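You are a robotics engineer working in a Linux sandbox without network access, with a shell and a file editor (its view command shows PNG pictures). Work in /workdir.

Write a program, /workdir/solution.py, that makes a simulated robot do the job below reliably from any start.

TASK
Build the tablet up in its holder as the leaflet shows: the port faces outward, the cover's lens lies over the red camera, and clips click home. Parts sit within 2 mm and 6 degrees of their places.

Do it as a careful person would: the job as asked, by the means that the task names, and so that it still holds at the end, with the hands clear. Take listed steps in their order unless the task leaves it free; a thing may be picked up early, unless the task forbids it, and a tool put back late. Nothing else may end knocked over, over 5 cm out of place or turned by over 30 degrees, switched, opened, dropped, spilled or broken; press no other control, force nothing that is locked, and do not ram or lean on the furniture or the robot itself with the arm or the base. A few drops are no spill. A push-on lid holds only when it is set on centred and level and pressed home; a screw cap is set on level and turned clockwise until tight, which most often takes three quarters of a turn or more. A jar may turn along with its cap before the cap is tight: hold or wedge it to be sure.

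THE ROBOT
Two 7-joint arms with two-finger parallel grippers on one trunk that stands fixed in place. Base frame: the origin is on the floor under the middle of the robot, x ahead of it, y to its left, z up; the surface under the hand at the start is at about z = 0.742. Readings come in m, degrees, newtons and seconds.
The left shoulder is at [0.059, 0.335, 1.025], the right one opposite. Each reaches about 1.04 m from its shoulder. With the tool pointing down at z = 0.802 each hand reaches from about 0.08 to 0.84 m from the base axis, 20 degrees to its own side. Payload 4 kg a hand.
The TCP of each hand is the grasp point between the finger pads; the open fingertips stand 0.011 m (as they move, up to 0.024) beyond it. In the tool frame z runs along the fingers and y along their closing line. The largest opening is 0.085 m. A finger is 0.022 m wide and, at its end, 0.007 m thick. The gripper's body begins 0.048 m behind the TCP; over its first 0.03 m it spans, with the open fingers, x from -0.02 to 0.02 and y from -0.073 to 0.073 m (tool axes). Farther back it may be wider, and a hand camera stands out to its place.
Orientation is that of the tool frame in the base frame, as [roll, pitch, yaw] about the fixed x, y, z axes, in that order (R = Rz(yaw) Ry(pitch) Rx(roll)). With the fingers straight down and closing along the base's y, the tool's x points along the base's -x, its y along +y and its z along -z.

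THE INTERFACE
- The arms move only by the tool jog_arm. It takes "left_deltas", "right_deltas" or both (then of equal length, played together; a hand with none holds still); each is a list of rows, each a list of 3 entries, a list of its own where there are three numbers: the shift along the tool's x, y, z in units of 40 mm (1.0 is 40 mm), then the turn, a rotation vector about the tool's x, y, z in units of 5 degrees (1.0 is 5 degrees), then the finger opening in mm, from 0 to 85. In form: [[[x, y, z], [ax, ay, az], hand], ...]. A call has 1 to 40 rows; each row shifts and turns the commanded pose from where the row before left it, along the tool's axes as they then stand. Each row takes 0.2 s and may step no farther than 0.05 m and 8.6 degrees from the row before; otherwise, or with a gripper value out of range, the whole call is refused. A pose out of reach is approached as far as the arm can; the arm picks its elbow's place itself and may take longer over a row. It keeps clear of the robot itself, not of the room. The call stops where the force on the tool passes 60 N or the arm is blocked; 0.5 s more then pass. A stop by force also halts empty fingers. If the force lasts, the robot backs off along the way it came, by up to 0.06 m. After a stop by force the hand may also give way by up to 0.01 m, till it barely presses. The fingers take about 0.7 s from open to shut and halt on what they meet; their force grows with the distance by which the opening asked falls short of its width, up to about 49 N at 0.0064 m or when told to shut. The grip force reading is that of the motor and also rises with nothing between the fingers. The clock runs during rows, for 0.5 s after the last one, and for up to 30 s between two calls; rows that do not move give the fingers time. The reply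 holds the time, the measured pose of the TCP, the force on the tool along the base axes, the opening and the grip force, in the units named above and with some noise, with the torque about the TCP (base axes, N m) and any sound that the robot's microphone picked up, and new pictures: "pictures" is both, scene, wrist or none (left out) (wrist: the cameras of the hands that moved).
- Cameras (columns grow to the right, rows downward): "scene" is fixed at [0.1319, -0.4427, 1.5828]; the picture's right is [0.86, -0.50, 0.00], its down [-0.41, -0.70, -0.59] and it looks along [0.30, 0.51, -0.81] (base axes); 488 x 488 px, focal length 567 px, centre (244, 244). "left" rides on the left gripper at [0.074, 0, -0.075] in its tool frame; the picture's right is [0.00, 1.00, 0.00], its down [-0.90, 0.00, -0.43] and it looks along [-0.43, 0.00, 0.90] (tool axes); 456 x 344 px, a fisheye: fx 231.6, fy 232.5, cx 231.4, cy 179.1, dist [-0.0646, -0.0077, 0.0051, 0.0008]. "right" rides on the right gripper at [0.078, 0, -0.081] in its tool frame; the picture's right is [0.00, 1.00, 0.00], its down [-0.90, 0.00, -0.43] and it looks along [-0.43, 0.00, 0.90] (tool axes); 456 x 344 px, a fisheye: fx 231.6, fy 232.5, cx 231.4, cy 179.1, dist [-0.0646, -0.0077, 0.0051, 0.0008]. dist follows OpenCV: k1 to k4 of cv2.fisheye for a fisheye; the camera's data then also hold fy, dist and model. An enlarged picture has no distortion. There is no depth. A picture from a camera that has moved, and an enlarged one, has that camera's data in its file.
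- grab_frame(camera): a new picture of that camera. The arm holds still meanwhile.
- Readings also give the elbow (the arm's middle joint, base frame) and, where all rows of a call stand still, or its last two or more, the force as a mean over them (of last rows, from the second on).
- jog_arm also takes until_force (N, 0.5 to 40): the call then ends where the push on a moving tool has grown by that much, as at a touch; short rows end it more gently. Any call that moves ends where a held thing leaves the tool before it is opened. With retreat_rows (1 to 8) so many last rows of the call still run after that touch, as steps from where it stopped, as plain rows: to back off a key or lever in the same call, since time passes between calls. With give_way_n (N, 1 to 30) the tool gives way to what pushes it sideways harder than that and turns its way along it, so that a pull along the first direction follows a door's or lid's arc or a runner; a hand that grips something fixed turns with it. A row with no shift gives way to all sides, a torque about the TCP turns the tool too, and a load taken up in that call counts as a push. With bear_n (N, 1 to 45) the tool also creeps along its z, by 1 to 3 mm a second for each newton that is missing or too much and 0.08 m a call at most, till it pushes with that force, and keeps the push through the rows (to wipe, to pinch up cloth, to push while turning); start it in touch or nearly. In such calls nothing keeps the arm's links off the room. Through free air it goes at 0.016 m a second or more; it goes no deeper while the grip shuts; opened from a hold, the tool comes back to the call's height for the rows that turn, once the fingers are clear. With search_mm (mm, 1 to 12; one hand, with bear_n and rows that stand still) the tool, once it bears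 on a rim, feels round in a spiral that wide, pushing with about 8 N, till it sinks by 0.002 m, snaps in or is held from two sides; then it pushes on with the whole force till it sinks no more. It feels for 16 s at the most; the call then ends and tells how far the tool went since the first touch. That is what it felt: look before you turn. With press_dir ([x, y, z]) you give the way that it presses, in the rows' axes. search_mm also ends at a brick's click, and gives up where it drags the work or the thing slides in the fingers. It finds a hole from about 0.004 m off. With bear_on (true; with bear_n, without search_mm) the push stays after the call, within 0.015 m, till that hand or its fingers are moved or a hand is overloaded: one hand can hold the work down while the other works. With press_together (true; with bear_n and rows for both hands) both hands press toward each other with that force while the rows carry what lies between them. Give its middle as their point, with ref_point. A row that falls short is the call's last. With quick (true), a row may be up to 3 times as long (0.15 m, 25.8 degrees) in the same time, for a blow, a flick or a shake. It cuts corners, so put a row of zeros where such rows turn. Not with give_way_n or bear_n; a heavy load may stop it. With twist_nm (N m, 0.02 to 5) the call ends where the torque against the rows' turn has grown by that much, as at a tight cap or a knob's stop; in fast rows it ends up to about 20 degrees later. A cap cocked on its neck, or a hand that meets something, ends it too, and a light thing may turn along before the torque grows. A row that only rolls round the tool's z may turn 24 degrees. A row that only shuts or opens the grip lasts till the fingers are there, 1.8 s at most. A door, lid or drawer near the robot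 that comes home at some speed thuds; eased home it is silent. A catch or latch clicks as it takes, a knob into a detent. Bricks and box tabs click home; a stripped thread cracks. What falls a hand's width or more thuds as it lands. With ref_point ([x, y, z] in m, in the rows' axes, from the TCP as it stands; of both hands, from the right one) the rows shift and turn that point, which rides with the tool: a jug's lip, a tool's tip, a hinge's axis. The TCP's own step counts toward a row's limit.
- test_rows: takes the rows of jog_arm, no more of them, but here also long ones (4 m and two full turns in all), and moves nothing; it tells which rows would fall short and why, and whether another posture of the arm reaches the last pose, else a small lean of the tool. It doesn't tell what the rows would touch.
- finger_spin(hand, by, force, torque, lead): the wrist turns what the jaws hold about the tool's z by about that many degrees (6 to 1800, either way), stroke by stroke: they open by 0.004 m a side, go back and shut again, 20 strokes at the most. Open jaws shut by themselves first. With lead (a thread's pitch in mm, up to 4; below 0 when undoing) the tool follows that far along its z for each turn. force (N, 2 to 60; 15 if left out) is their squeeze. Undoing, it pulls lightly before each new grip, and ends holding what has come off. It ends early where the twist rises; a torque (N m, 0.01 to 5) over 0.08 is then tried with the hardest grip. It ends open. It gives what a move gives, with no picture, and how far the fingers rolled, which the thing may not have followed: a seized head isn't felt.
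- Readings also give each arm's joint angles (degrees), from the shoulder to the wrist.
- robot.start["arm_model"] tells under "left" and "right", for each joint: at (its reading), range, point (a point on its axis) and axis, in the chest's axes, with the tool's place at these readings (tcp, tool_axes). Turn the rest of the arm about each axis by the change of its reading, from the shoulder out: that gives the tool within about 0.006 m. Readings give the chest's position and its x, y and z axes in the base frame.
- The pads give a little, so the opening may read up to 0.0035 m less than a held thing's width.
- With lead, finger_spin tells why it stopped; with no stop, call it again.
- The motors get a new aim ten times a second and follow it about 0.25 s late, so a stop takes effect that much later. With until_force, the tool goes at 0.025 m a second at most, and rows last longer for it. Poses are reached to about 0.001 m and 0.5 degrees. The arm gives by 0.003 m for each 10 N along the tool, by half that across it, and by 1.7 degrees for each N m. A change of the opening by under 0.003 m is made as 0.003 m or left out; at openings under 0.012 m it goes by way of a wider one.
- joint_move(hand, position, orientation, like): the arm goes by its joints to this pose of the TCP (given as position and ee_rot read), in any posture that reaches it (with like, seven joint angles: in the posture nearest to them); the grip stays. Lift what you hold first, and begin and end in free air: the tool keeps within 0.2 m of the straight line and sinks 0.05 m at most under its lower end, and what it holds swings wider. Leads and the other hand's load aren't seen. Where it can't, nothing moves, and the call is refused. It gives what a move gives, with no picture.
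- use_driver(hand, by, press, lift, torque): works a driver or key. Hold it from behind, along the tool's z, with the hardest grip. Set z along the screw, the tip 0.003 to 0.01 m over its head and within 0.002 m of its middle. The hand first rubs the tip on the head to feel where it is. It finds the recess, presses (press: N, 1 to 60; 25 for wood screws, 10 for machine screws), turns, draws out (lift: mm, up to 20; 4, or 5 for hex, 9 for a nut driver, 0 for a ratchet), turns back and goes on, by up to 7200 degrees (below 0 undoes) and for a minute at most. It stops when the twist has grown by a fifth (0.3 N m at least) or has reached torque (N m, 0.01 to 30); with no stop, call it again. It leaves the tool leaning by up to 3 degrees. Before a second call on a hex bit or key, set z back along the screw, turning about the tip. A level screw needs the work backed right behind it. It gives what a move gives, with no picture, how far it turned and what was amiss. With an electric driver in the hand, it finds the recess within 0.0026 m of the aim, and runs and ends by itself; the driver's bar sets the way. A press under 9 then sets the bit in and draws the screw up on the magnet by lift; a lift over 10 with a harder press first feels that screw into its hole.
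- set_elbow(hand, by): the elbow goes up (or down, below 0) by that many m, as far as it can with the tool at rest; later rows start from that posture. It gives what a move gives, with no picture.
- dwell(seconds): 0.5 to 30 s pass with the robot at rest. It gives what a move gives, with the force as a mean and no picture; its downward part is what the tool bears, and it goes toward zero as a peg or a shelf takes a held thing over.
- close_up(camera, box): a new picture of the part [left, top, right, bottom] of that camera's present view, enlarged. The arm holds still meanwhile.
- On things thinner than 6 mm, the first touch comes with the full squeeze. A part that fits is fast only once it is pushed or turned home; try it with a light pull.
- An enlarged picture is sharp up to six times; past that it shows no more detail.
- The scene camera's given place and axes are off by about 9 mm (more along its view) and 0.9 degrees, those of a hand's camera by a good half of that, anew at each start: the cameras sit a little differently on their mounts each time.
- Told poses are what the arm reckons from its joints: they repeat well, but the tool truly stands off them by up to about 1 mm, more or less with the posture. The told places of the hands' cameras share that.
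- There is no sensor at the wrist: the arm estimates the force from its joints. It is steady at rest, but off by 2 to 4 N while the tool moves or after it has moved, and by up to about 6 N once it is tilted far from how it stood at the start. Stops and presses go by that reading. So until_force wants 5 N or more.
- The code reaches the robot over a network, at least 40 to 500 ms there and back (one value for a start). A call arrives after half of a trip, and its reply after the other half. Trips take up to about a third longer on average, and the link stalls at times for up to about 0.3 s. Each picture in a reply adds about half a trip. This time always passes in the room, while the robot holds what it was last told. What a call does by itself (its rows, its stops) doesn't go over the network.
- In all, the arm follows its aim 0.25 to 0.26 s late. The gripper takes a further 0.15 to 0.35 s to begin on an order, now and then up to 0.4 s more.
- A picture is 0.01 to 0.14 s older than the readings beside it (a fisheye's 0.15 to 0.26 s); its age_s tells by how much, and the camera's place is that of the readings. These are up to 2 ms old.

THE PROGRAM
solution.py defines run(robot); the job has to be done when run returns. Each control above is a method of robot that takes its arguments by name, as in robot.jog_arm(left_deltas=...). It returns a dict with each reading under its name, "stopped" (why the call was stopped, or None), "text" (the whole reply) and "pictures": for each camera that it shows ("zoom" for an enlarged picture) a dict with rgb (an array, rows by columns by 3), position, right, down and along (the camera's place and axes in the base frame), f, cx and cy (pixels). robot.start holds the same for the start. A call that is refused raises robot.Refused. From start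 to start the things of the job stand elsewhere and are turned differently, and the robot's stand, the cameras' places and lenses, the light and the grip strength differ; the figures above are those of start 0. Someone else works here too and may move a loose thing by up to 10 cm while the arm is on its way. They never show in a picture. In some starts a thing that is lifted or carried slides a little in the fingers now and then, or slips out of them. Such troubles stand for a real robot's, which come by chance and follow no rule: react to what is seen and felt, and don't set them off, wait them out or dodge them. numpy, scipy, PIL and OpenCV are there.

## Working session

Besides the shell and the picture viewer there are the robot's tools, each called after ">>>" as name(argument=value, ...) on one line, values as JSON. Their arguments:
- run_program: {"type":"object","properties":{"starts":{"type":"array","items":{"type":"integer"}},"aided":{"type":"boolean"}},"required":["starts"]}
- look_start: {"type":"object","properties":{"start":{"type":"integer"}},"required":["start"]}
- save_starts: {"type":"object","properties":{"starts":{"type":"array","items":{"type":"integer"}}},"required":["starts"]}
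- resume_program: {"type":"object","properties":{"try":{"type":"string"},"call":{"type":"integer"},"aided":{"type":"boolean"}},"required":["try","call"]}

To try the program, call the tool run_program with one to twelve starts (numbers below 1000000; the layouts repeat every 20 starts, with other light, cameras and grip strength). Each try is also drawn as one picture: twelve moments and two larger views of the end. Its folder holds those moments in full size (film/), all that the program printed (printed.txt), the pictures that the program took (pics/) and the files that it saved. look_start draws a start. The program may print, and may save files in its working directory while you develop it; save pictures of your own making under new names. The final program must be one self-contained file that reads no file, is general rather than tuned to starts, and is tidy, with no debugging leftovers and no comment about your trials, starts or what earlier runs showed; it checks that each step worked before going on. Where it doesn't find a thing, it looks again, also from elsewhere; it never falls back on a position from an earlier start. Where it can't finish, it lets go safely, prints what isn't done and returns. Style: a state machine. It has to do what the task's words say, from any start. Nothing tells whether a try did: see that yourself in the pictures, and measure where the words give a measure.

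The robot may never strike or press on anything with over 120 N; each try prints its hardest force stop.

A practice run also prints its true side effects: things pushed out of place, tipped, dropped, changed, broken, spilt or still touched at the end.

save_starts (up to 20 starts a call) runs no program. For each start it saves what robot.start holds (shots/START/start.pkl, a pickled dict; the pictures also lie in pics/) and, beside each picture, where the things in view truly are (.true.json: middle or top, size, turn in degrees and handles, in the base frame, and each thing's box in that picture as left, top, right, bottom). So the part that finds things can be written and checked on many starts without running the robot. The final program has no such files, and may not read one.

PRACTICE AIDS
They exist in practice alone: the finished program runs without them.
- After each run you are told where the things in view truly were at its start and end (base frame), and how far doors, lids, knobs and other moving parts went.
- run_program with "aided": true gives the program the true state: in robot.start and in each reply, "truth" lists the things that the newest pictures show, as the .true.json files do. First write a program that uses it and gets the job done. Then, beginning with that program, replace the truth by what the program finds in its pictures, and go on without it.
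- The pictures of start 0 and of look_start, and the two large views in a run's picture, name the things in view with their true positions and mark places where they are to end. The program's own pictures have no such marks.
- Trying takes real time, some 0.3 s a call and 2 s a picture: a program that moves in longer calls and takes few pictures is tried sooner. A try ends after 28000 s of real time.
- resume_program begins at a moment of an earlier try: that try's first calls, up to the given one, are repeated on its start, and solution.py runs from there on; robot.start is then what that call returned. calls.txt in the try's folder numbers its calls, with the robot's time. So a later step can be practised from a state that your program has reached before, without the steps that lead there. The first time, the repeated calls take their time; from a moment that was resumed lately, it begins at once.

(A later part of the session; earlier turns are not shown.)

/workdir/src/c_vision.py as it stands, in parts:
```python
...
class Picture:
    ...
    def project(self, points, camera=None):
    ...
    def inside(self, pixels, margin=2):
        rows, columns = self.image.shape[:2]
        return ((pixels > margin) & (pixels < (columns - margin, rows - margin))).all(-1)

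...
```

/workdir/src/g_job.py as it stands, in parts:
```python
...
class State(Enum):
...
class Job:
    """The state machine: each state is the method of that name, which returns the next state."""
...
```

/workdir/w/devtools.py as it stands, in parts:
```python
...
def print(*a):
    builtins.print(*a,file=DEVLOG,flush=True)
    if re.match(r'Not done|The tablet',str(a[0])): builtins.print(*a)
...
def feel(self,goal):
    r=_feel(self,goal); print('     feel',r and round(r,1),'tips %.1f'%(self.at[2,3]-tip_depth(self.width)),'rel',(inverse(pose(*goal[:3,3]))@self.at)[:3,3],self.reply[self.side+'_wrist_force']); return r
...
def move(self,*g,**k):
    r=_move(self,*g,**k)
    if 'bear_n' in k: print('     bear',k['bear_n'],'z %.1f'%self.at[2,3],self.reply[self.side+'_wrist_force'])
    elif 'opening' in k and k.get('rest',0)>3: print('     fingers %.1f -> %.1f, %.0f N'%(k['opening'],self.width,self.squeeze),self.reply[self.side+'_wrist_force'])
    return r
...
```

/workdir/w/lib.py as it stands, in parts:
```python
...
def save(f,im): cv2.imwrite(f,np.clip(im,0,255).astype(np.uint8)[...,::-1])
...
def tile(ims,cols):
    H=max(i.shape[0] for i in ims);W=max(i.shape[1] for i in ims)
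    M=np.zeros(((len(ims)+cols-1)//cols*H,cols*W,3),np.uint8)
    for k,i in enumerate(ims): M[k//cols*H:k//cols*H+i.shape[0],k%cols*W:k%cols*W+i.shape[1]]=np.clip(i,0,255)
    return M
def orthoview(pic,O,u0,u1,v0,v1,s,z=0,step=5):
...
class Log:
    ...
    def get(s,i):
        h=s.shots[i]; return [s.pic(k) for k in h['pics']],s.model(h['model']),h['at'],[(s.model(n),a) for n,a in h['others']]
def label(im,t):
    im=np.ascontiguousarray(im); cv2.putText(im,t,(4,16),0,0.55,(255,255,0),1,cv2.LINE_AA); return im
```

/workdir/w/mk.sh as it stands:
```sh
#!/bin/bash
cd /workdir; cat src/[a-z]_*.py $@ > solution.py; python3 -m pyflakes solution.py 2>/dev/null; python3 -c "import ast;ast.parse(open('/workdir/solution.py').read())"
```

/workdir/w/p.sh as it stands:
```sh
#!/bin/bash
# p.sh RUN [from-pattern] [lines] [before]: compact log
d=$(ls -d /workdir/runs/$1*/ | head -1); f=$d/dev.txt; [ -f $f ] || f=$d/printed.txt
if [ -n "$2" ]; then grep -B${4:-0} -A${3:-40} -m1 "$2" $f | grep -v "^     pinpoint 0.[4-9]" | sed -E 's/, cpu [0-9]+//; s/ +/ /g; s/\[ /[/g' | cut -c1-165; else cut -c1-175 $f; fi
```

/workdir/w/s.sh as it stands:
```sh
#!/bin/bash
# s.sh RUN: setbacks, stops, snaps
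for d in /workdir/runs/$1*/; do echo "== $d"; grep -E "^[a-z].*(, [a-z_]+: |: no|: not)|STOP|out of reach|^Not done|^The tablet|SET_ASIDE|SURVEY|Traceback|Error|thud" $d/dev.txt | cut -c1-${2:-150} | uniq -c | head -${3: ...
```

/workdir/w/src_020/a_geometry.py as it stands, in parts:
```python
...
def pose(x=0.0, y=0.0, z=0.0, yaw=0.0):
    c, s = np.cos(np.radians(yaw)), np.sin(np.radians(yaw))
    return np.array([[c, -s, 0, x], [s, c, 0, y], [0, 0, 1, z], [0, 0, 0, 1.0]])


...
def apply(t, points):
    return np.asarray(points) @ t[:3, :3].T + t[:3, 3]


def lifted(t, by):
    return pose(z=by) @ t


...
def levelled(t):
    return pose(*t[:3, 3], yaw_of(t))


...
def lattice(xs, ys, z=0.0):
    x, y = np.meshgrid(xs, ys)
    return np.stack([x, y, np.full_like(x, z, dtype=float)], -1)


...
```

>>> run_program(starts=[7,8,9,10,11,12], aided=true)

```text
start 7: the program ran to its end; ended at 1119 s after 497 calls; force stops 2, the hardest at 62 N; side effects: none; picture: runs/024_start7/film.png
truly, at the start (base frame, m): tablet speaker middle [0.346, 0.086, 0.745], turned -140.0 degrees; tablet speaker middle [0.296, 0.373, 0.745], turned -43.0 degrees; antenna block middle [0.323, -0.103, 0.745], turned 49.0 degrees; vibration motor middle [0.261, -0.005, 0.743], turned 68.0 degrees; charging port board middle [0.397, 0.002, 0.745], turned 98.0 degrees; large camera middle [0.263, 0.174, 0.744], turned -56.0 degrees; small camera middle [0.397, 0.045, 0.745], turned 176.0 degrees; tablet main board middle [0.44, -0.125, 0.751], turned -90.0 degrees; tablet battery middle [0.57, -0.064, 0.745], turned -104.0 degrees; tablet battery middle [0.546, -0.176, 0.745], turned -171.0 degrees; battery bridge middle [0.399, 0.193, 0.744], turned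 -77.0 degrees; battery bridge middle [0.392, -0.106, 0.744], turned 55.0 degrees; shield can middle [0.611, -0.158, 0.744], turned 54.0 degrees; card reader middle [0.477, -0.156, 0.744], turned -164.0 degrees; modem module middle [0.339, -0.061, 0.744], turned -108.0 degrees; tablet back cover middle [0.508, 0.299, 0.753], turned -3.0 degrees
truly, at the end (base frame, m): tablet speaker middle [0.491, 0.009, 0.757], turned 90.0 degrees; tablet speaker middle [0.491, 0.171, 0.757], turned -90.0 degrees; antenna block middle [0.53, 0.173, 0.757], turned 90.0 degrees; vibration motor middle [0.526, 0.009, 0.757], turned 79.0 degrees; charging port board middle [0.554, 0.005, 0.757], turned -90.0 degrees; large camera middle [0.562, 0.168, 0.758], turned -90.0 degrees; small camera middle [0.566, 0.026, 0.757], turned 90.0 degrees; tablet main board middle [0.56, 0.09, 0.756], turned -90.0 degrees; tablet battery middle [0.503, 0.123, 0.757], turned -90.0 degrees; tablet battery middle [0.502, 0.057, 0.757], turned -90.0 degrees; battery bridge middle [0.542, 0.123, 0.759], turned -90.0 degrees; battery bridge middle [0.542, 0.057, 0.759], turned 90.0 degrees; shield can middle [0.563, 0.09, 0.759], turned 90.0 degrees; card reader middle [0.566, 0.121, 0.759], turned 90.0 degrees; modem module middle [0.566, 0.059, 0.759], turned -90.0 degrees; tablet back cover middle [0.52, 0.09, 0.768], turned -90.0 degrees
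The tablet is built.

start 8: the program ran to its end; ended at 1379 s after 594 calls; force stops 0; side effects: none; picture: runs/024_start8/film.png
truly, at the start (base frame, m): tablet speaker middle [0.437, 0.017, 0.745], turned -107.0 degrees; tablet speaker middle [0.426, 0.355, 0.745], turned -68.0 degrees; antenna block middle [0.458, -0.156, 0.745], turned 165.0 degrees; vibration motor middle [0.478, -0.105, 0.745], turned 128.0 degrees; charging port board middle [0.429, 0.163, 0.745], turned 4.0 degrees; large camera middle [0.52, -0.038, 0.746], turned -125.0 degrees; small camera middle [0.453, 0.306, 0.745], turned 73.0 degrees; tablet main board middle [0.54, -0.125, 0.751], turned -90.0 degrees; tablet battery middle [0.681, -0.078, 0.745], turned -153.0 degrees; tablet battery middle [0.715, -0.171, 0.745], turned -180.0 degrees; battery bridge middle [0.581, -0.043, 0.744], turned -126.0 degrees; battery bridge middle [0.399, 0.07, 0.744], turned -142.0 degrees; shield can middle [0.635, -0.15, 0.744], turned -13.0 degrees; card reader middle [0.605, -0.203, 0.744], turned 165.0 degrees; modem module middle [0.433, -0.108, 0.744], turned 25.0 degrees; tablet back cover middle [0.612, 0.303, 0.753], turned 0.0 degrees
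truly, at the end (base frame, m): tablet speaker middle [0.59, 0.008, 0.757], turned -90.0 degrees; tablet speaker middle [0.59, 0.171, 0.757], turned -90.0 degrees; antenna block middle [0.63, 0.172, 0.757], turned 90.0 degrees; vibration motor middle [0.625, 0.009, 0.757], turned 161.0 degrees; charging port board middle [0.653, 0.004, 0.757], turned -90.0 degrees; large camera middle [0.662, 0.167, 0.758], turned -90.0 degrees; small camera middle [0.665, 0.025, 0.757], turned 0.0 degrees; tablet main board middle [0.66, 0.09, 0.756], turned -90.0 degrees; tablet battery middle [0.602, 0.123, 0.757], turned -90.0 degrees; tablet battery middle [0.602, 0.057, 0.757], turned -90.0 degrees; battery bridge middle [0.642, 0.123, 0.759], turned -90.0 degrees; battery bridge middle [0.642, 0.057, 0.759], turned 89.0 degrees; shield can middle [0.663, 0.09, 0.759], turned -91.0 degrees; card reader middle [0.666, 0.121, 0.759], turned 90.0 degrees; modem module middle [0.665, 0.059, 0.759], turned 89.0 degrees; tablet back cover middle [0.62, 0.09, 0.768], turned -90.0 degrees
The tablet is built.

start 9: the program ran to its end; ended at 1311 s after 573 calls; force stops 0; side effects: none; picture: runs/024_start9/film.png
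truly, at the start (base frame, m): tablet speaker middle [0.337, 0.198, 0.745], turned 158.0 degrees; tablet speaker middle [0.389, 0.033, 0.745], turned -178.0 degrees; antenna block middle [0.363, 0.278, 0.745], turned 36.0 degrees; vibration motor middle [0.379, -0.02, 0.745], turned -30.0 degrees; charging port board middle [0.306, 0.092, 0.745], turned 82.0 degrees; large camera middle [0.292, -0.227, 0.746], turned 120.0 degrees; small camera middle [0.42, -0.038, 0.745], turned 180.0 degrees; tablet main board middle [0.353, -0.105, 0.744], turned -83.0 degrees; tablet battery middle [0.362, -0.218, 0.745], turned 109.0 degrees; tablet battery middle [0.513, -0.147, 0.745], turned 108.0 degrees; battery bridge middle [0.286, -0.096, 0.744], turned 25.0 degrees; battery bridge middle [0.266, 0.176, 0.743], turned 123.0 degrees; shield can middle [0.613, -0.114, 0.744], turned -156.0 degrees; card reader middle [0.322, 0.004, 0.744], turned -15.0 degrees; modem module middle [0.614, 0.055, 0.744], turned 137.0 degrees; tablet back cover middle [0.512, 0.253, 0.753], turned 0.0 degrees
truly, at the end (base frame, m): tablet speaker middle [0.49, 0.121, 0.757], turned 90.0 degrees; tablet speaker middle [0.49, -0.041, 0.757], turned 90.0 degrees; antenna block middle [0.53, 0.123, 0.757], turned -90.0 degrees; vibration motor middle [0.525, -0.041, 0.757], turned -29.0 degrees; charging port board middle [0.553, -0.044, 0.757], turned -90.0 degrees; large camera middle [0.562, 0.118, 0.758], turned -90.0 degrees; small camera middle [0.565, -0.024, 0.757], turned -90.0 degrees; tablet main board middle [0.559, 0.04, 0.756], turned -90.0 degrees; tablet battery middle [0.502, 0.073, 0.757], turned -90.0 degrees; tablet battery middle [0.502, 0.007, 0.757], turned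 -90.0 degrees; battery bridge middle [0.541, 0.073, 0.759], turned 90.0 degrees; battery bridge middle [0.541, 0.007, 0.759], turned 90.0 degrees; shield can middle [0.562, 0.04, 0.759], turned -90.0 degrees; card reader middle [0.565, 0.071, 0.759], turned -90.0 degrees; modem module middle [0.565, 0.009, 0.759], turned 90.0 degrees; tablet back cover middle [0.52, 0.04, 0.768], turned -90.0 degrees
The tablet is built.

start 10: the program ran to its end; ended at 1454 s after 580 calls; force stops 0; side effects: none; picture: runs/024_start10/film.png
truly, at the start (base frame, m): tablet speaker middle [0.42, 0.141, 0.745], turned 124.0 degrees; tablet speaker middle [0.511, -0.019, 0.745], turned -117.0 degrees; antenna block middle [0.361, -0.022, 0.743], turned 173.0 degrees; vibration motor middle [0.581, -0.233, 0.745], turned -132.0 degrees; charging port board middle [0.453, -0.072, 0.745], turned -154.0 degrees; large camera middle [0.714, -0.029, 0.746], turned 49.0 degrees; small camera middle [0.723, 0.013, 0.745], turned 130.0 degrees; tablet main board middle [0.533, -0.257, 0.751], turned -91.0 degrees; tablet battery middle [0.664, -0.216, 0.745], turned -91.0 degrees; tablet battery middle [0.65, -0.298, 0.745], turned -76.0 degrees; battery bridge middle [0.526, -0.154, 0.744], turned 177.0 degrees; battery bridge middle [0.441, -0.019, 0.744], turned -153.0 degrees; shield can middle [0.473, -0.131, 0.744], turned 128.0 degrees; card reader middle [0.478, -0.272, 0.744], turned 35.0 degrees; modem module middle [0.532, -0.117, 0.744], turned 95.0 degrees; tablet back cover middle [0.606, 0.12, 0.753], turned 0.0 degrees
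truly, at the end (base frame, m): tablet speaker middle [0.59, -0.14, 0.757], turned 90.0 degrees; tablet speaker middle [0.589, 0.022, 0.757], turned -90.0 degrees; antenna block middle [0.629, 0.024, 0.757], turned 90.0 degrees; charging port board middle [0.653, -0.144, 0.757], turned -90.0 degrees; tablet main board middle [0.659, -0.059, 0.756], turned -90.0 degrees; tablet battery middle [0.602, -0.092, 0.757], turned -90.0 degrees; tablet battery middle [0.602, -0.026, 0.757], turned -90.0 degrees; battery bridge middle [0.641, -0.026, 0.759], turned -89.0 degrees; battery bridge middle [0.641, -0.092, 0.759], turned -90.0 degrees; shield can middle [0.662, -0.059, 0.759], turned 90.0 degrees; card reader middle [0.665, -0.028, 0.759], turned 90.0 degrees; modem module middle [0.665, -0.09, 0.759], turned 90.0 degrees; tablet back cover middle [0.62, -0.059, 0.768], turned -90.0 degrees; tablet pen middle [0.578, -0.059, 0.77], turned -90.0 degrees; pressing pad middle [0.425, -0.45, 0.744], turned -90.0 degrees; round cell middle [0.44, 0.475, 0.751], turned -180.0 degrees
The tablet is built.

start 11: the program ran to its end; ended at 1212 s after 511 calls; force stops 1, the hardest at 62 N; side effects: none; picture: runs/024_start11/film.png
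truly, at the start (base frame, m): tablet speaker middle [0.376, 0.125, 0.745], turned -57.0 degrees; tablet speaker middle [0.369, 0.252, 0.745], turned 116.0 degrees; antenna block middle [0.664, 0.113, 0.745], turned -92.0 degrees; vibration motor middle [0.312, -0.167, 0.743], turned 24.0 degrees; charging port board middle [0.392, -0.074, 0.745], turned -70.0 degrees; large camera middle [0.405, 0.037, 0.746], turned -146.0 degrees; small camera middle [0.392, 0.31, 0.745], turned 92.0 degrees; tablet main board middle [0.396, -0.168, 0.744], turned -60.0 degrees; tablet battery middle [0.583, -0.11, 0.745], turned -86.0 degrees; tablet battery middle [0.574, -0.205, 0.745], turned -108.0 degrees; battery bridge middle [0.653, -0.139, 0.744], turned -102.0 degrees; battery bridge middle [0.475, -0.236, 0.744], turned 111.0 degrees; shield can middle [0.45, -0.286, 0.744], turned -101.0 degrees; card reader middle [0.422, 0.226, 0.744], turned 46.0 degrees; modem module middle [0.313, -0.049, 0.742], turned 3.0 degrees; tablet back cover middle [0.556, 0.268, 0.753], turned 0.0 degrees
truly, at the end (base frame, m): tablet speaker middle [0.54, -0.041, 0.757], turned -90.0 degrees; tablet speaker middle [0.54, 0.121, 0.757], turned 90.0 degrees; vibration motor middle [0.575, -0.041, 0.757], turned 21.0 degrees; charging port board middle [0.603, -0.045, 0.757], turned -90.0 degrees; large camera middle [0.612, 0.118, 0.758], turned -180.0 degrees; small camera middle [0.615, -0.025, 0.757], turned 180.0 degrees; tablet main board middle [0.61, 0.04, 0.756], turned -90.0 degrees; tablet battery middle [0.552, 0.007, 0.757], turned -90.0 degrees; tablet battery middle [0.552, 0.073, 0.757], turned -90.0 degrees; battery bridge middle [0.591, 0.007, 0.759], turned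 -90.0 degrees; battery bridge middle [0.591, 0.073, 0.759], turned -90.0 degrees; shield can middle [0.613, 0.04, 0.759], turned -90.0 degrees; card reader middle [0.615, 0.071, 0.759], turned 90.0 degrees; modem module middle [0.615, 0.009, 0.759], turned -90.0 degrees; tablet back cover middle [0.57, 0.04, 0.768], turned -90.0 degrees; tablet pen middle [0.528, 0.04, 0.77], turned 90.0 degrees
The tablet is built.

start 12: the program ran to its end; ended at 1699 s after 714 calls; force stops 0; side effects: none; picture: runs/024_start12/film.png
truly, at the start (base frame, m): tablet speaker middle [0.475, 0.096, 0.745], turned 128.0 degrees; tablet speaker middle [0.401, 0.219, 0.745], turned -122.0 degrees; antenna block middle [0.536, -0.03, 0.745], turned 2.0 degrees; vibration motor middle [0.481, -0.12, 0.745], turned 171.0 degrees; charging port board middle [0.607, -0.113, 0.745], turned 122.0 degrees; large camera middle [0.441, 0.045, 0.746], turned 74.0 degrees; small camera middle [0.573, 0.218, 0.745], turned 27.0 degrees; tablet main board middle [0.54, -0.125, 0.751], turned -90.0 degrees; tablet battery middle [0.683, -0.115, 0.745], turned 87.0 degrees; tablet battery middle [0.396, -0.155, 0.745], turned -164.0 degrees; battery bridge middle [0.492, -0.057, 0.744], turned -130.0 degrees; battery bridge middle [0.586, -0.154, 0.744], turned -103.0 degrees; shield can middle [0.433, -0.072, 0.744], turned -10.0 degrees; card reader middle [0.463, 0.171, 0.744], turned 52.0 degrees; modem module middle [0.365, 0.09, 0.744], turned -150.0 degrees; tablet back cover middle [0.612, 0.303, 0.753], turned 0.0 degrees
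truly, at the end (base frame, m): tablet speaker middle [0.59, 0.171, 0.757], turned 90.0 degrees; tablet speaker middle [0.591, 0.008, 0.757], turned 90.0 degrees; antenna block middle [0.63, 0.182, 0.76], turned -51.0 degrees; vibration motor middle [0.626, 0.008, 0.757], turned -153.0 degrees; charging port board middle [0.654, 0.005, 0.757], turned -90.0 degrees; large camera middle [0.647, 0.209, 0.75], turned 90.0 degrees; small camera middle [0.665, 0.025, 0.757], turned 0.0 degrees; tablet main board middle [0.66, 0.089, 0.756], turned -90.0 degrees; tablet battery middle [0.603, 0.123, 0.757], turned -90.0 degrees; tablet battery middle [0.603, 0.057, 0.757], turned -90.0 degrees; battery bridge middle [0.642, 0.057, 0.759], turned 90.0 degrees; battery bridge middle [0.642, 0.123, 0.759], turned 90.0 degrees; shield can middle [0.663, 0.089, 0.759], turned 90.0 degrees; card reader middle [0.665, 0.12, 0.759], turned 91.0 degrees; modem module middle [0.666, 0.058, 0.759], turned -90.0 degrees; tablet back cover middle [0.612, 0.303, 0.753], turned 0.0 degrees
Not done: large camera, cover, pen
```

```bash
cd /workdir && w/s.sh 024
```

```text
== /workdir/runs/024_start10/
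      1 left speaker, approach: it is no longer where it was seen
      3 small camera, pick: the fingers did not close on it
      1 small camera, nudge: no arm reaches it
      1 SET_ASIDE modem [call 333, 842 s, cpu 196]
      1 The tablet is built.
snaps: 7
== /workdir/runs/024_start11/
      1 small camera, approach: it is no longer where it was seen
      1    [340] STOP stopped in row 16 (right hand): the force on the tool passed its limit at 62 N (the readings are from after the stop); the commanded pos
      1 The tablet is built.
snaps: 7
== /workdir/runs/024_start12/
      1 large camera, approach: it is no longer where it was seen
      1 modem, pick: the fingers did not close on it
      1 modem, pick: a finger met something beside it
      1 SET_ASIDE modem [call 287, 705 s, cpu 172]
      1 left speaker: no longer seen in its place
      1 left speaker, check: it lies off its place
      1 right speaker: no longer seen in its place
      1 right speaker, check: it lies off its place
      1 large camera: no longer seen in its place
      1 large camera, check: it is not seen in its place
      1 SURVEY large camera [call 579, 1352 s, cpu 289]
      1 SURVEY large camera [call 627, 1472 s, cpu 312]
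      1 SURVEY large camera [call 664, 1568 s, cpu 334]
      1 SURVEY large camera [call 712, 1693 s, cpu 356]
      1 large camera: not found
      1 Not done: large camera, cover, pen
snaps: 5
== /workdir/runs/024_start7/
      1    [307] STOP stopped in row 15 (right hand): the force on the tool passed its limit at 62 N (the readings are from after the stop); the commanded pos
      1    [335] STOP stopped in row 18 (right hand): the force on the tool passed its limit at 62 N (the readings are from after the stop); the commanded pos
      1 The tablet is built.
snaps: 7
== /workdir/runs/024_start8/
      1 right speaker, approach: it is no longer where it was seen
      1 SET_ASIDE card reader [call 297, 675 s, cpu 175]
      1 SET_ASIDE shield can [call 345, 778 s, cpu 190]
      1 SET_ASIDE left bridge [call 439, 997 s, cpu 242]
      1 SURVEY pen [call 541, 1269 s, cpu 338]
      1 The tablet is built.
snaps: 7
== /workdir/runs/024_start9/
      1    [70] STOP stopped in row 12 (left hand): the held thing left the tool; the commanded pose is now the measured one
      1 left speaker, carry: it slipped out of the fingers
      1 SET_ASIDE left speaker [call 81, 211 s, cpu 64]
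      1    [219] STOP stopped in row 4 (left hand): the held thing left the tool; the commanded pose is now the measured one
      1 port board, pick: it slipped out of the fingers
      1    [422] STOP stopped in row 4 (right hand): the held thing left the tool; the commanded pose is now the measured one
      1 right battery, pick: it slipped out of the fingers
      1 The tablet is built.
snaps: 7
```

```bash
cd /workdir && grep -n -E "^(CHECK|INSPECT)|fit built|heard|bear " runs/024_start12/dev.txt | sed -E 's/, cpu [0-9]+//; s/ +/ /g; s/\[ /[/g; s/ d \[.*//' | sed -n 28,90p | cut -c1-110
```

```text
283: [315] heard: snap snap
284: bear 15 z 785.0 [-6.0, 3.1, 15.0]
299: #83 fit built q=0.70 [620.06 89.74 753.46] yaw -89.8 tilt 0.0
303:CHECK card reader [call 335, 804 s]
306: #86 fit built q=0.77 [620.21 90.35 753.47] yaw -89.9 tilt 0.0
310: bear 15 z 785.6 [-4.7, 2.3, 14.7]
311: [342] heard: snap snap
312: bear 30 z 784.6 [-10.9, 4.5, 29.7]
327: #90 fit built q=0.71 [620.23 90.69 753.42] yaw -89.8 tilt 0.0
331:CHECK shield can [call 362, 863 s]
334: #93 fit built q=0.75 [620.74 90.74 753.45] yaw -89.9 tilt 0.0
338: bear 15 z 785.1 [-5.1, 2.7, 15.6]
339: [369] heard: snap snap
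340: bear 30 z 783.9 [-8.8, 4.3, 28.6]
357: #99 fit built q=0.43 [619.36 90.74 753.6 ] yaw -90.2 tilt 0.0
360:CHECK left battery [call 395, 962 s]
363: #101 fit built q=0.45 [619.54 90.23 753.63] yaw -90.1 tilt 0.0
380: #105 fit built q=0.50 [620.49 90.43 753.69] yaw -90.2 tilt 0.0
383: #107 fit built q=0.48 [620.39 90.44 753.67] yaw -90.2 tilt 0.0
386: #109 fit built q=0.48 [620.28 90.4 753.67] yaw -90.2 tilt 0.0
389:CHECK right battery [call 428, 1032 s]
392: #111 fit built q=0.57 [619.84 90.89 753.68] yaw -90.3 tilt 0.0
412: #117 fit built q=0.79 [620.12 90.91 753.48] yaw -89.9 tilt 0.0
415:CHECK left bridge [call 457, 1117 s]
418: #119 fit built q=0.81 [619.93 90.46 753.44] yaw -90.2 tilt 0.0
422: [463] heard: snap snap
423: bear 15 z 784.4 [-6.9, 2.1, 15.6]
437: #123 fit built q=0.72 [620.21 90.84 753.5 ] yaw -90.2 tilt 0.0
440:CHECK right bridge [call 483, 1170 s]
443: #125 fit built q=0.79 [619.81 90.91 753.47] yaw -90.0 tilt 0.0
447: [489] heard: snap snap
448: bear 15 z 784.4 [-6.6, 3.1, 15.1]
450:INSPECT right bridge [call 491, 1184 s]
451: #126 fit built q=0.59 [620.16 90.66 753.44] yaw -90.0 tilt 0.0
452: #127 fit built q=0.63 [620.15 90.57 753.46] yaw -90.0 tilt 0.0
453: #128 fit built q=0.66 [620.29 90.81 753.51] yaw -90.0 tilt 0.0
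456:CHECK left speaker [call 498, 1195 s]
473: #134 fit built q=0.54 [620.69 90.66 753.48] yaw -90.0 tilt 0.0
476: #136 fit built q=0.56 [620.49 90.62 753.46] yaw -89.9 tilt 0.0
479:CHECK left speaker [call 525, 1241 s]
482: #138 fit built q=0.68 [619.83 90.5 753.46] yaw -90.0 tilt 0.0
487:INSPECT left speaker [call 531, 1254 s]
488: #139 fit built q=0.62 [620.38 90.64 753.41] yaw -90.0 tilt 0.0
489: #140 fit built q=0.66 [620.11 90.85 753.45] yaw -90.0 tilt 0.0
490: #141 fit built q=0.68 [620.15 90.42 753.5 ] yaw -90.0 tilt 0.0
493:CHECK right speaker [call 537, 1263 s]
511: #148 fit built q=0.75 [620.07 90.66 753.42] yaw -90.0 tilt 0.0
514:CHECK right speaker [call 557, 1304 s]
517: #150 fit built q=0.70 [619.78 89.93 753.46] yaw -90.0 tilt 0.0
522:INSPECT right speaker [call 563, 1316 s]
523: #151 fit built q=0.63 [620.34 89.9 753.44] yaw -89.9 tilt 0.0
524: #152 fit built q=0.63 [620.5 90.03 753.44] yaw -89.9 tilt 0.0
525: #153 fit built q=0.72 [620.26 89.97 753.53] yaw -89.9 tilt 0.0
529:CHECK large camera [call 569, 1325 s]
```

View /workdir/runs/024_start12/film.png

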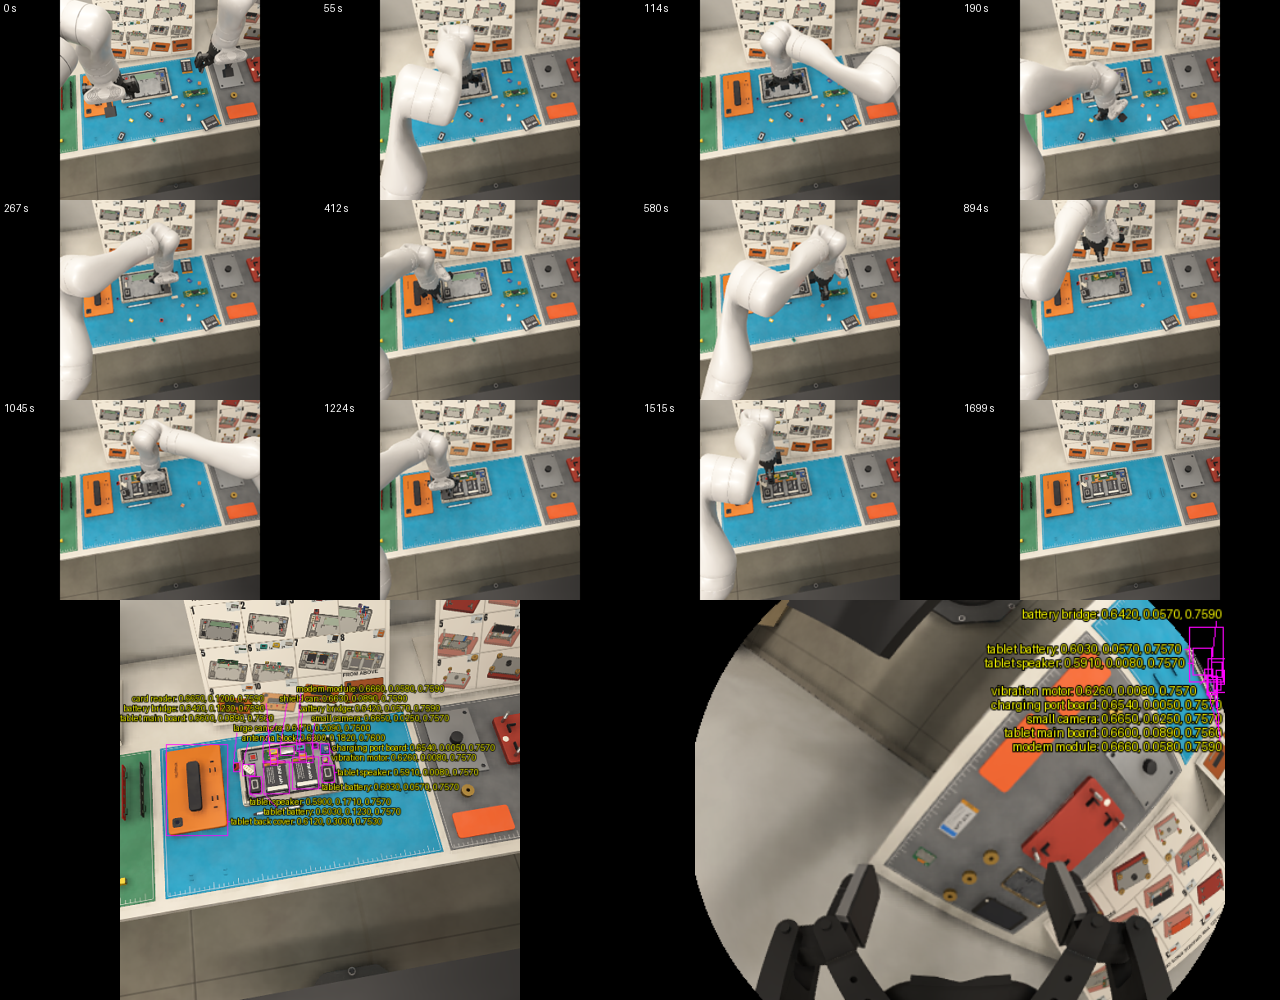

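```bash
cd /workdir/w && cat > hist.py <<'E'
# hist.py RUN first last : the tablet as seen in each picture of a 'built' fit
from lib import *
import sys
L=Log(sys.argv[1]); ims=[]
for i,h in enumerate(L.shots):
    if isinstance(h['model'],str) or not int(sys.argv[2])<=i<=int(sys.argv[3]): continue
    P,m,at,o=L.get(i); p=P[-1]
    im=orthoview(p,at,-125,125,-75,75,1.5,z=3,step=0)
    g=lattice(-125+(np.arange(375)+.5)/1.5,75-(np.arange(225)+.5)/1.5,3); im[~p.inside(p.project(apply(at,g)))]=0
    ims.append(label(im,'%d %s'%(i,h['tag'])))
save('a.png',tile(ims,4))
E
python3 hist.py 024_start12 55 128
```

```text
(no output)
```

View /workdir/w/a.png

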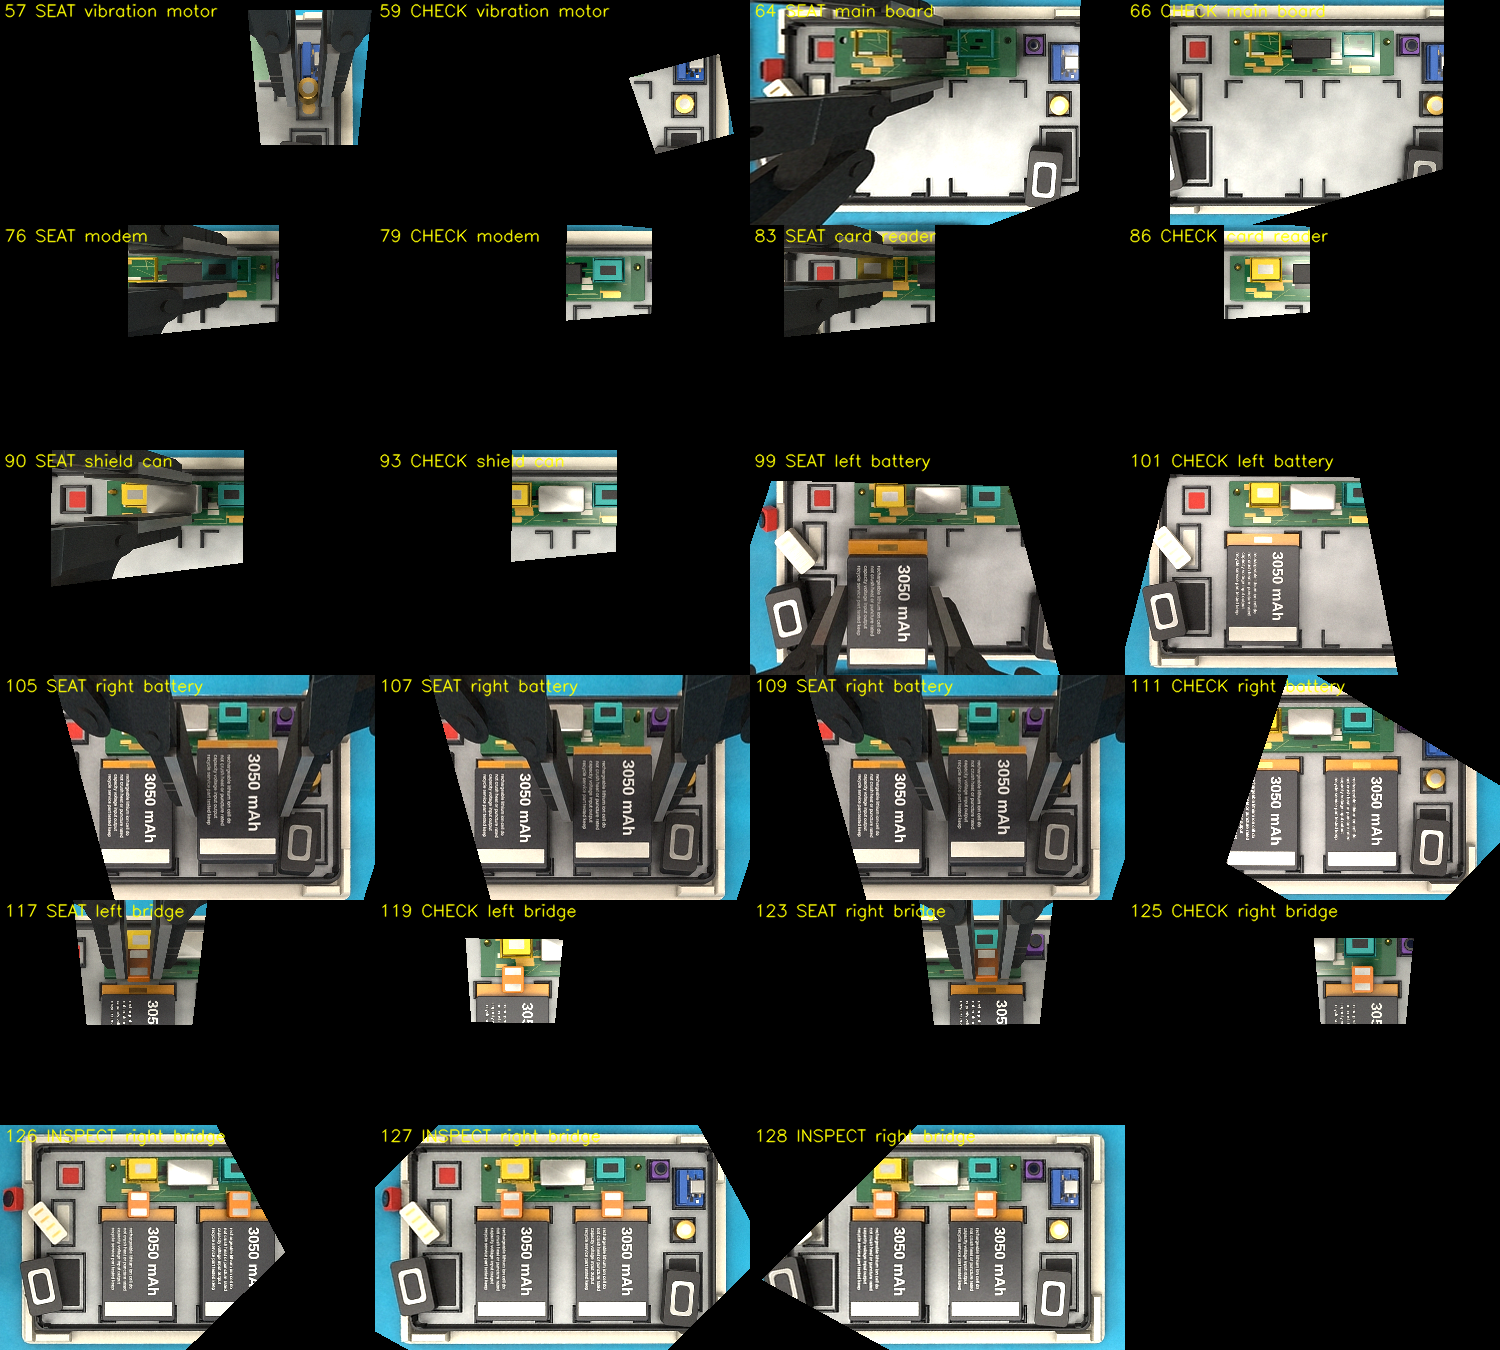

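```bash
cd /workdir && w/p.sh 024_start12 "^PRESS antenna" 36; cd w; python3 hist.py 024_start12 22 57
```

```text
PRESS antenna [call 159, 382 s]
 feel 783.3 tips 759.4 rel [-0.56 -0.41 5.96] [0.1, 0.2, 3.2]
CHOOSE antenna [call 163, 391 s]
 leads [(573.0, 219.0, 742.0, 30), (696.0, -250.0, 742.0, 45), (696.0, -340.0, 742.0, 60), (443.0, 45.0, 742.0, 0), (553.0, -250.0, 742.0, 45)]
FIND small camera [call 163, 391 s]
 #42 fit_freely SMALL_CAMERA q=0.90 [573.14 217.99 741.65] yaw 26.4 tilt 0.2 d [0.03 0. -0.02 0.14 0.1 -0.91]
APPROACH small camera [call 165, 399 s]
 #43 fit_freely SMALL_CAMERA q=0.89 [573.13 218. 742.17] yaw 26.5 tilt 0.5 d [-0. 0.02 0.52 0.33 -0.01 0.11]
PICK small camera [call 167, 404 s]
 grip left hand [572.01 220.24 769.02] yaw 116 rel [-2.5 0. 26.85 -0. -0. -180. ] w 11.0 room 2.4 bite 1.2 True cost 0.62 expo 0
 feel 766.0 tips 741.9 rel [0.29 -0.54 5.44] [-0.8, -0.6, 2.2]
 fingers 6.0 -> 10.9, 29 N [-0.1, -0.9, -0.6]
CARRY small camera [call 173, 417 s]
SEAT small camera [call 174, 420 s]
 #44 fit SMALL_CAMERA q=0.70 [664.58 26.23 765.55] yaw -89.8 tilt 0.3 d [0.17 -0.42 -0. 0.02 -0.14 -0.17]
 #45 fit built q=0.62 [620.03 90.04 753.41] yaw -90.0 tilt 0.0 d [0.17 0.21 -0.06 -0.01 0.02 -0.02]
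 feel 780.5 tips 756.4 rel [0.51 -0.13 6.52] [0.5, -0.9, 1.9]
 fingers 14.5 -> 14.7, 0 N [0.8, -1.4, -0.2]
CHECK small camera [call 181, 431 s]
 #46 fit_freely SMALL_CAMERA q=0.78 [665.73 25.89 753.47] yaw 90.0 tilt 0.2 d [0.16 -0.16 0. -0.17 -0.07 0.68]
 #47 fit built q=0.80 [620.39 90.14 753.43] yaw -89.9 tilt 0.0 d [0.07 0.57 -0.04 -0.01 0.01 0.07]
 offset small camera [-0.17 0.21 0.06 0.09 -0.28 179.86]
PRESS small camera [call 183, 433 s]
 feel 784.7 tips 760.8 rel [0.38 0.07 6.36] [-0.4, 0.0, 1.7]
CHOOSE small camera [call 187, 442 s]
 leads [(606.0, -113.0, 742.0, 124), (539.0, -25.0, 742.0, -174), (494.0, -57.0, 742.0, -122), (465.0, 171.0, 742.0, 145), (532.0, -34.0, 742.0, 0)]
FIND port board [call 187, 442 s]
 #48 fit_freely PORT q=0.74 [607.14 -112.14 741.61] yaw 121.9 tilt 0.2 d [-0.06 0.07 -0.06 -0.1 -0.12 0.34]
APPROACH port board [call 189, 459 s]
 #49 fit_freely PORT q=0.55 [607.14 -112.12 740.33] yaw 122.2 tilt 0.6 d [0.01 -0.01 -1.27 -0.06 -0.41 0.26]
PICK port board [call 191, 464 s]
 grip left hand [613.49 -108.13 767.1 ] yaw -148 rel [0. -7.5 26.76 0. 0. 90. ] w 17.5 room 2.7 bite 1.5 True cost 0.96 expo 0
 feel 765.7 tips 741.8 rel [0.31 -0.17 7.52] [-0.7, 2.8, 2.1]
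 fingers 12.5 -> 16.8, 33 N [0.4, 1.9, -1.3]
```

View /workdir/w/a.png

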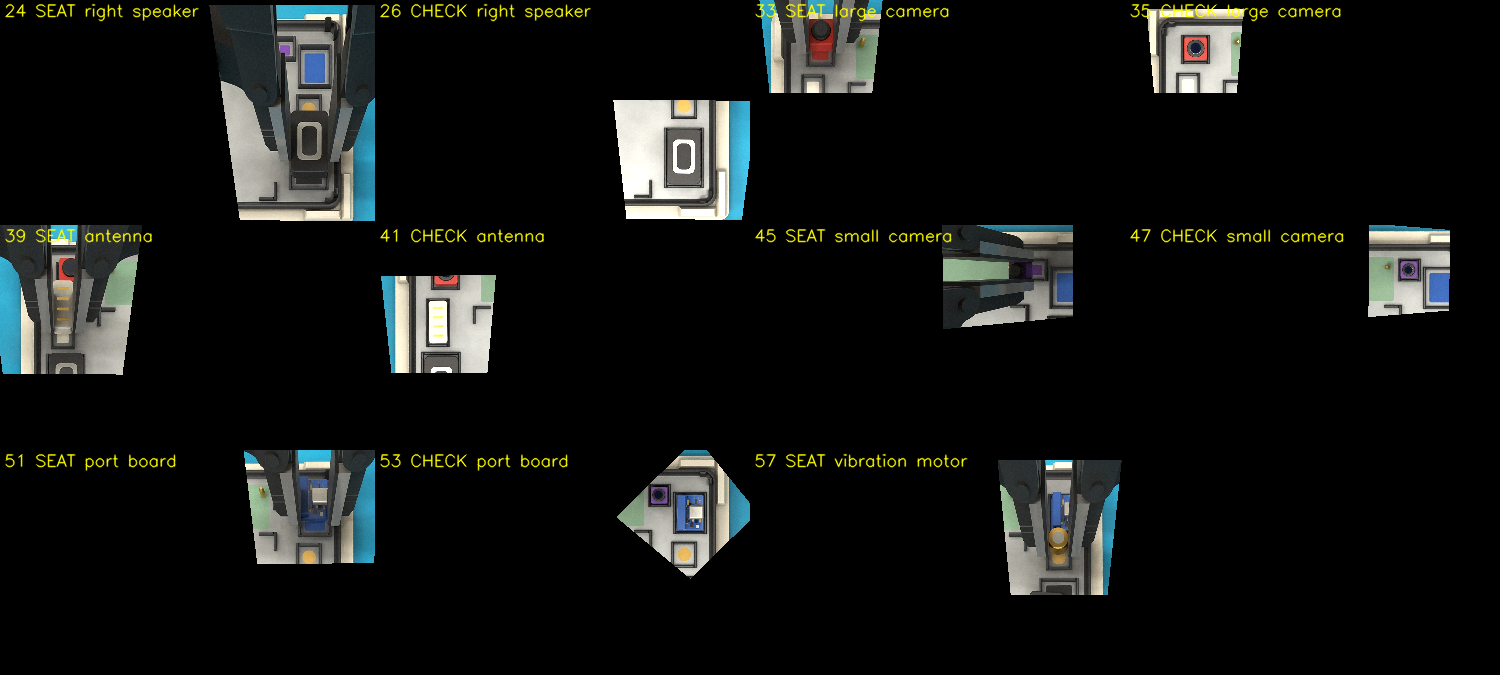

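```bash
cd /workdir && cp solution.py w/sol_dev.py && printf 'def run(robot):\n    robot.grab_frame(camera="scene")\n' > solution.py; sed -n 181,188p runs/024_start12/calls.txt
```

```text
181 430.9 s jog_arm
182 433.0 s jog_arm
183 433.2 s close_up
184 437.0 s jog_arm
185 440.0 s jog_arm
186 440.9 s jog_arm
187 442.2 s jog_arm
188 459.4 s jog_arm
```

>>> resume_program(try="024_start12", call=187, aided=true)

```text
start 12: the program ran to its end; ended at 443 s after 1 calls; force stops 0; side effects: none; picture: runs/025_start12/film.png
truly, at the start (base frame, m): tablet speaker middle [0.475, 0.096, 0.745], turned 128.0 degrees; tablet speaker middle [0.401, 0.219, 0.745], turned -122.0 degrees; antenna block middle [0.536, -0.03, 0.745], turned 2.0 degrees; vibration motor middle [0.481, -0.12, 0.745], turned 171.0 degrees; charging port board middle [0.607, -0.113, 0.745], turned 122.0 degrees; large camera middle [0.441, 0.045, 0.746], turned 74.0 degrees; small camera middle [0.573, 0.218, 0.745], turned 27.0 degrees; tablet main board middle [0.54, -0.125, 0.751], turned -90.0 degrees; tablet battery middle [0.683, -0.115, 0.745], turned 87.0 degrees; tablet battery middle [0.396, -0.155, 0.745], turned -164.0 degrees; battery bridge middle [0.492, -0.057, 0.744], turned -130.0 degrees; battery bridge middle [0.586, -0.154, 0.744], turned -103.0 degrees; shield can middle [0.433, -0.072, 0.744], turned -10.0 degrees; card reader middle [0.463, 0.171, 0.744], turned 52.0 degrees; modem module middle [0.365, 0.09, 0.744], turned -150.0 degrees; tablet back cover middle [0.612, 0.303, 0.753], turned 0.0 degrees
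truly, at the end (base frame, m): tablet speaker middle [0.588, 0.187, 0.76], turned 101.0 degrees; tablet speaker middle [0.579, 0.018, 0.76], turned 85.0 degrees; antenna block middle [0.629, 0.183, 0.76], turned -51.0 degrees; vibration motor middle [0.481, -0.12, 0.745], turned 171.0 degrees; charging port board middle [0.607, -0.113, 0.745], turned 122.0 degrees; large camera middle [0.648, 0.198, 0.758], turned 90.0 degrees; small camera middle [0.664, 0.025, 0.757], turned 0.0 degrees; tablet main board middle [0.54, -0.125, 0.751], turned -90.0 degrees; tablet battery middle [0.683, -0.115, 0.745], turned 87.0 degrees; tablet battery middle [0.396, -0.155, 0.745], turned -164.0 degrees; battery bridge middle [0.492, -0.057, 0.744], turned -130.0 degrees; battery bridge middle [0.586, -0.154, 0.744], turned -103.0 degrees; shield can middle [0.433, -0.072, 0.744], turned -10.0 degrees; card reader middle [0.463, 0.171, 0.744], turned 52.0 degrees; modem module middle [0.365, 0.09, 0.744], turned -150.0 degrees; tablet back cover middle [0.612, 0.303, 0.753], turned 0.0 degrees
```

>>> resume_program(try="024_start12", call=184, aided=true)

```text
start 12: the program ran to its end; ended at 437 s after 1 calls; force stops 0; side effects: none; picture: runs/026_start12/film.png
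truly, at the start (base frame, m): tablet speaker middle [0.475, 0.096, 0.745], turned 128.0 degrees; tablet speaker middle [0.401, 0.219, 0.745], turned -122.0 degrees; antenna block middle [0.536, -0.03, 0.745], turned 2.0 degrees; vibration motor middle [0.481, -0.12, 0.745], turned 171.0 degrees; charging port board middle [0.607, -0.113, 0.745], turned 122.0 degrees; large camera middle [0.441, 0.045, 0.746], turned 74.0 degrees; small camera middle [0.573, 0.218, 0.745], turned 27.0 degrees; tablet main board middle [0.54, -0.125, 0.751], turned -90.0 degrees; tablet battery middle [0.683, -0.115, 0.745], turned 87.0 degrees; tablet battery middle [0.396, -0.155, 0.745], turned -164.0 degrees; battery bridge middle [0.492, -0.057, 0.744], turned -130.0 degrees; battery bridge middle [0.586, -0.154, 0.744], turned -103.0 degrees; shield can middle [0.433, -0.072, 0.744], turned -10.0 degrees; card reader middle [0.463, 0.171, 0.744], turned 52.0 degrees; modem module middle [0.365, 0.09, 0.744], turned -150.0 degrees; tablet back cover middle [0.612, 0.303, 0.753], turned 0.0 degrees
truly, at the end (base frame, m): tablet speaker middle [0.59, 0.171, 0.757], turned 90.0 degrees; tablet speaker middle [0.591, 0.009, 0.757], turned 90.0 degrees; antenna block middle [0.63, 0.173, 0.757], turned -89.0 degrees; vibration motor middle [0.481, -0.12, 0.745], turned 171.0 degrees; charging port board middle [0.607, -0.113, 0.745], turned 122.0 degrees; large camera middle [0.663, 0.168, 0.758], turned 0.0 degrees; small camera middle [0.666, 0.026, 0.757], turned 0.0 degrees; tablet main board middle [0.54, -0.125, 0.751], turned -90.0 degrees; tablet battery middle [0.683, -0.115, 0.745], turned 87.0 degrees; tablet battery middle [0.396, -0.155, 0.745], turned -164.0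 degrees; battery bridge middle [0.492, -0.057, 0.744], turned -130.0 degrees; battery bridge middle [0.586, -0.154, 0.744], turned -103.0 degrees; shield can middle [0.433, -0.072, 0.744], turned -10.0 degrees; card reader middle [0.463, 0.171, 0.744], turned 52.0 degrees; modem module middle [0.365, 0.09, 0.744], turned -150.0 degrees; tablet back cover middle [0.612, 0.303, 0.753], turned 0.0 degrees
```

```bash
cd /workdir/w && python3 mkresume.py 024_start12 4 left && cd .. && cat > w/exp.py <<'E'

def set_up(self):
    rng=np.random.default_rng(1); arm=self.arm; R=arm.robot
    def where():
        t=R.grab_frame(camera='scene')['truth']
        t=t['things'] if isinstance(t,dict) else t
        return sorted((x['name'],*np.round(np.array(x['centre'])*1000,1)) for x in t if x['name'] in ('tablet speaker','antenna block','large camera','small camera'))
    base=levelled(arm.at); last=where(); print(last)
    for n in range(120):
        mode='ABC'[n%3]
        dx,dy=rng.uniform(-0.8,0.8,2); op=0 if mode!='C' else 20
        at=base@pose(dx,dy+{'A':0,'B':4.2,'C':14}[mode],-1)
        arm.move(at,opening=op,rest=4)
        felt=arm.feel(lifted(at,-12)); arm.move(at)
        now=where()
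        d=[round(min(np.linalg.norm(np.subtract(a[1:],b[1:])) for b in last if b[0]==a[0]),1) for a in now if any(b[0]==a[0] for b in last)]
        print('TOUCH',mode,'%.1f %.1f'%(dx,dy),felt,d,'JOLT' if max(d,default=0)>1.1 else ''); last=now
    return State.DONE
Job.set_up=set_up
E
w/mk.sh w/devtools.py w/resume.py w/exp.py
```

```text
(no output)
```

>>> resume_program(try="024_start12", call=184, aided=true)

```text
start 12: the program ran to its end; ended at 1292 s after 601 calls; force stops 0; side effects: none; picture: runs/027_start12/film.png
truly, at the start (base frame, m): tablet speaker middle [0.475, 0.096, 0.745], turned 128.0 degrees; tablet speaker middle [0.401, 0.219, 0.745], turned -122.0 degrees; antenna block middle [0.536, -0.03, 0.745], turned 2.0 degrees; vibration motor middle [0.481, -0.12, 0.745], turned 171.0 degrees; charging port board middle [0.607, -0.113, 0.745], turned 122.0 degrees; large camera middle [0.441, 0.045, 0.746], turned 74.0 degrees; small camera middle [0.573, 0.218, 0.745], turned 27.0 degrees; tablet main board middle [0.54, -0.125, 0.751], turned -90.0 degrees; tablet battery middle [0.683, -0.115, 0.745], turned 87.0 degrees; tablet battery middle [0.396, -0.155, 0.745], turned -164.0 degrees; battery bridge middle [0.492, -0.057, 0.744], turned -130.0 degrees; battery bridge middle [0.586, -0.154, 0.744], turned -103.0 degrees; shield can middle [0.433, -0.072, 0.744], turned -10.0 degrees; card reader middle [0.463, 0.171, 0.744], turned 52.0 degrees; modem module middle [0.365, 0.09, 0.744], turned -150.0 degrees; tablet back cover middle [0.612, 0.303, 0.753], turned 0.0 degrees
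truly, at the end (base frame, m): tablet speaker middle [0.59, 0.171, 0.757], turned 90.0 degrees; tablet speaker middle [0.59, 0.009, 0.757], turned 90.0 degrees; antenna block middle [0.63, 0.173, 0.757], turned -90.0 degrees; vibration motor middle [0.481, -0.12, 0.745], turned 171.0 degrees; charging port board middle [0.607, -0.113, 0.745], turned 122.0 degrees; large camera middle [0.662, 0.168, 0.758], turned 0.0 degrees; small camera middle [0.665, 0.025, 0.757], turned 0.0 degrees; tablet main board middle [0.54, -0.125, 0.751], turned -90.0 degrees; tablet battery middle [0.683, -0.115, 0.745], turned 87.0 degrees; tablet battery middle [0.396, -0.155, 0.745], turned -164.0 degrees; battery bridge middle [0.492, -0.057, 0.744], turned -130.0 degrees; battery bridge middle [0.586, -0.154, 0.744], turned -103.0 degrees; shield can middle [0.433, -0.072, 0.744], turned -10.0 degrees; card reader middle [0.463, 0.171, 0.744], turned 52.0 degrees; modem module middle [0.365, 0.09, 0.744], turned -150.0 degrees; tablet back cover middle [0.612, 0.303, 0.753], turned 0.0 degrees
Not done: left speaker, right speaker, large camera, antenna, small camera, port board, vibration motor, main board, modem, card reader, shield can, left battery, right battery, left bridge, right bridge, cover, pen
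```

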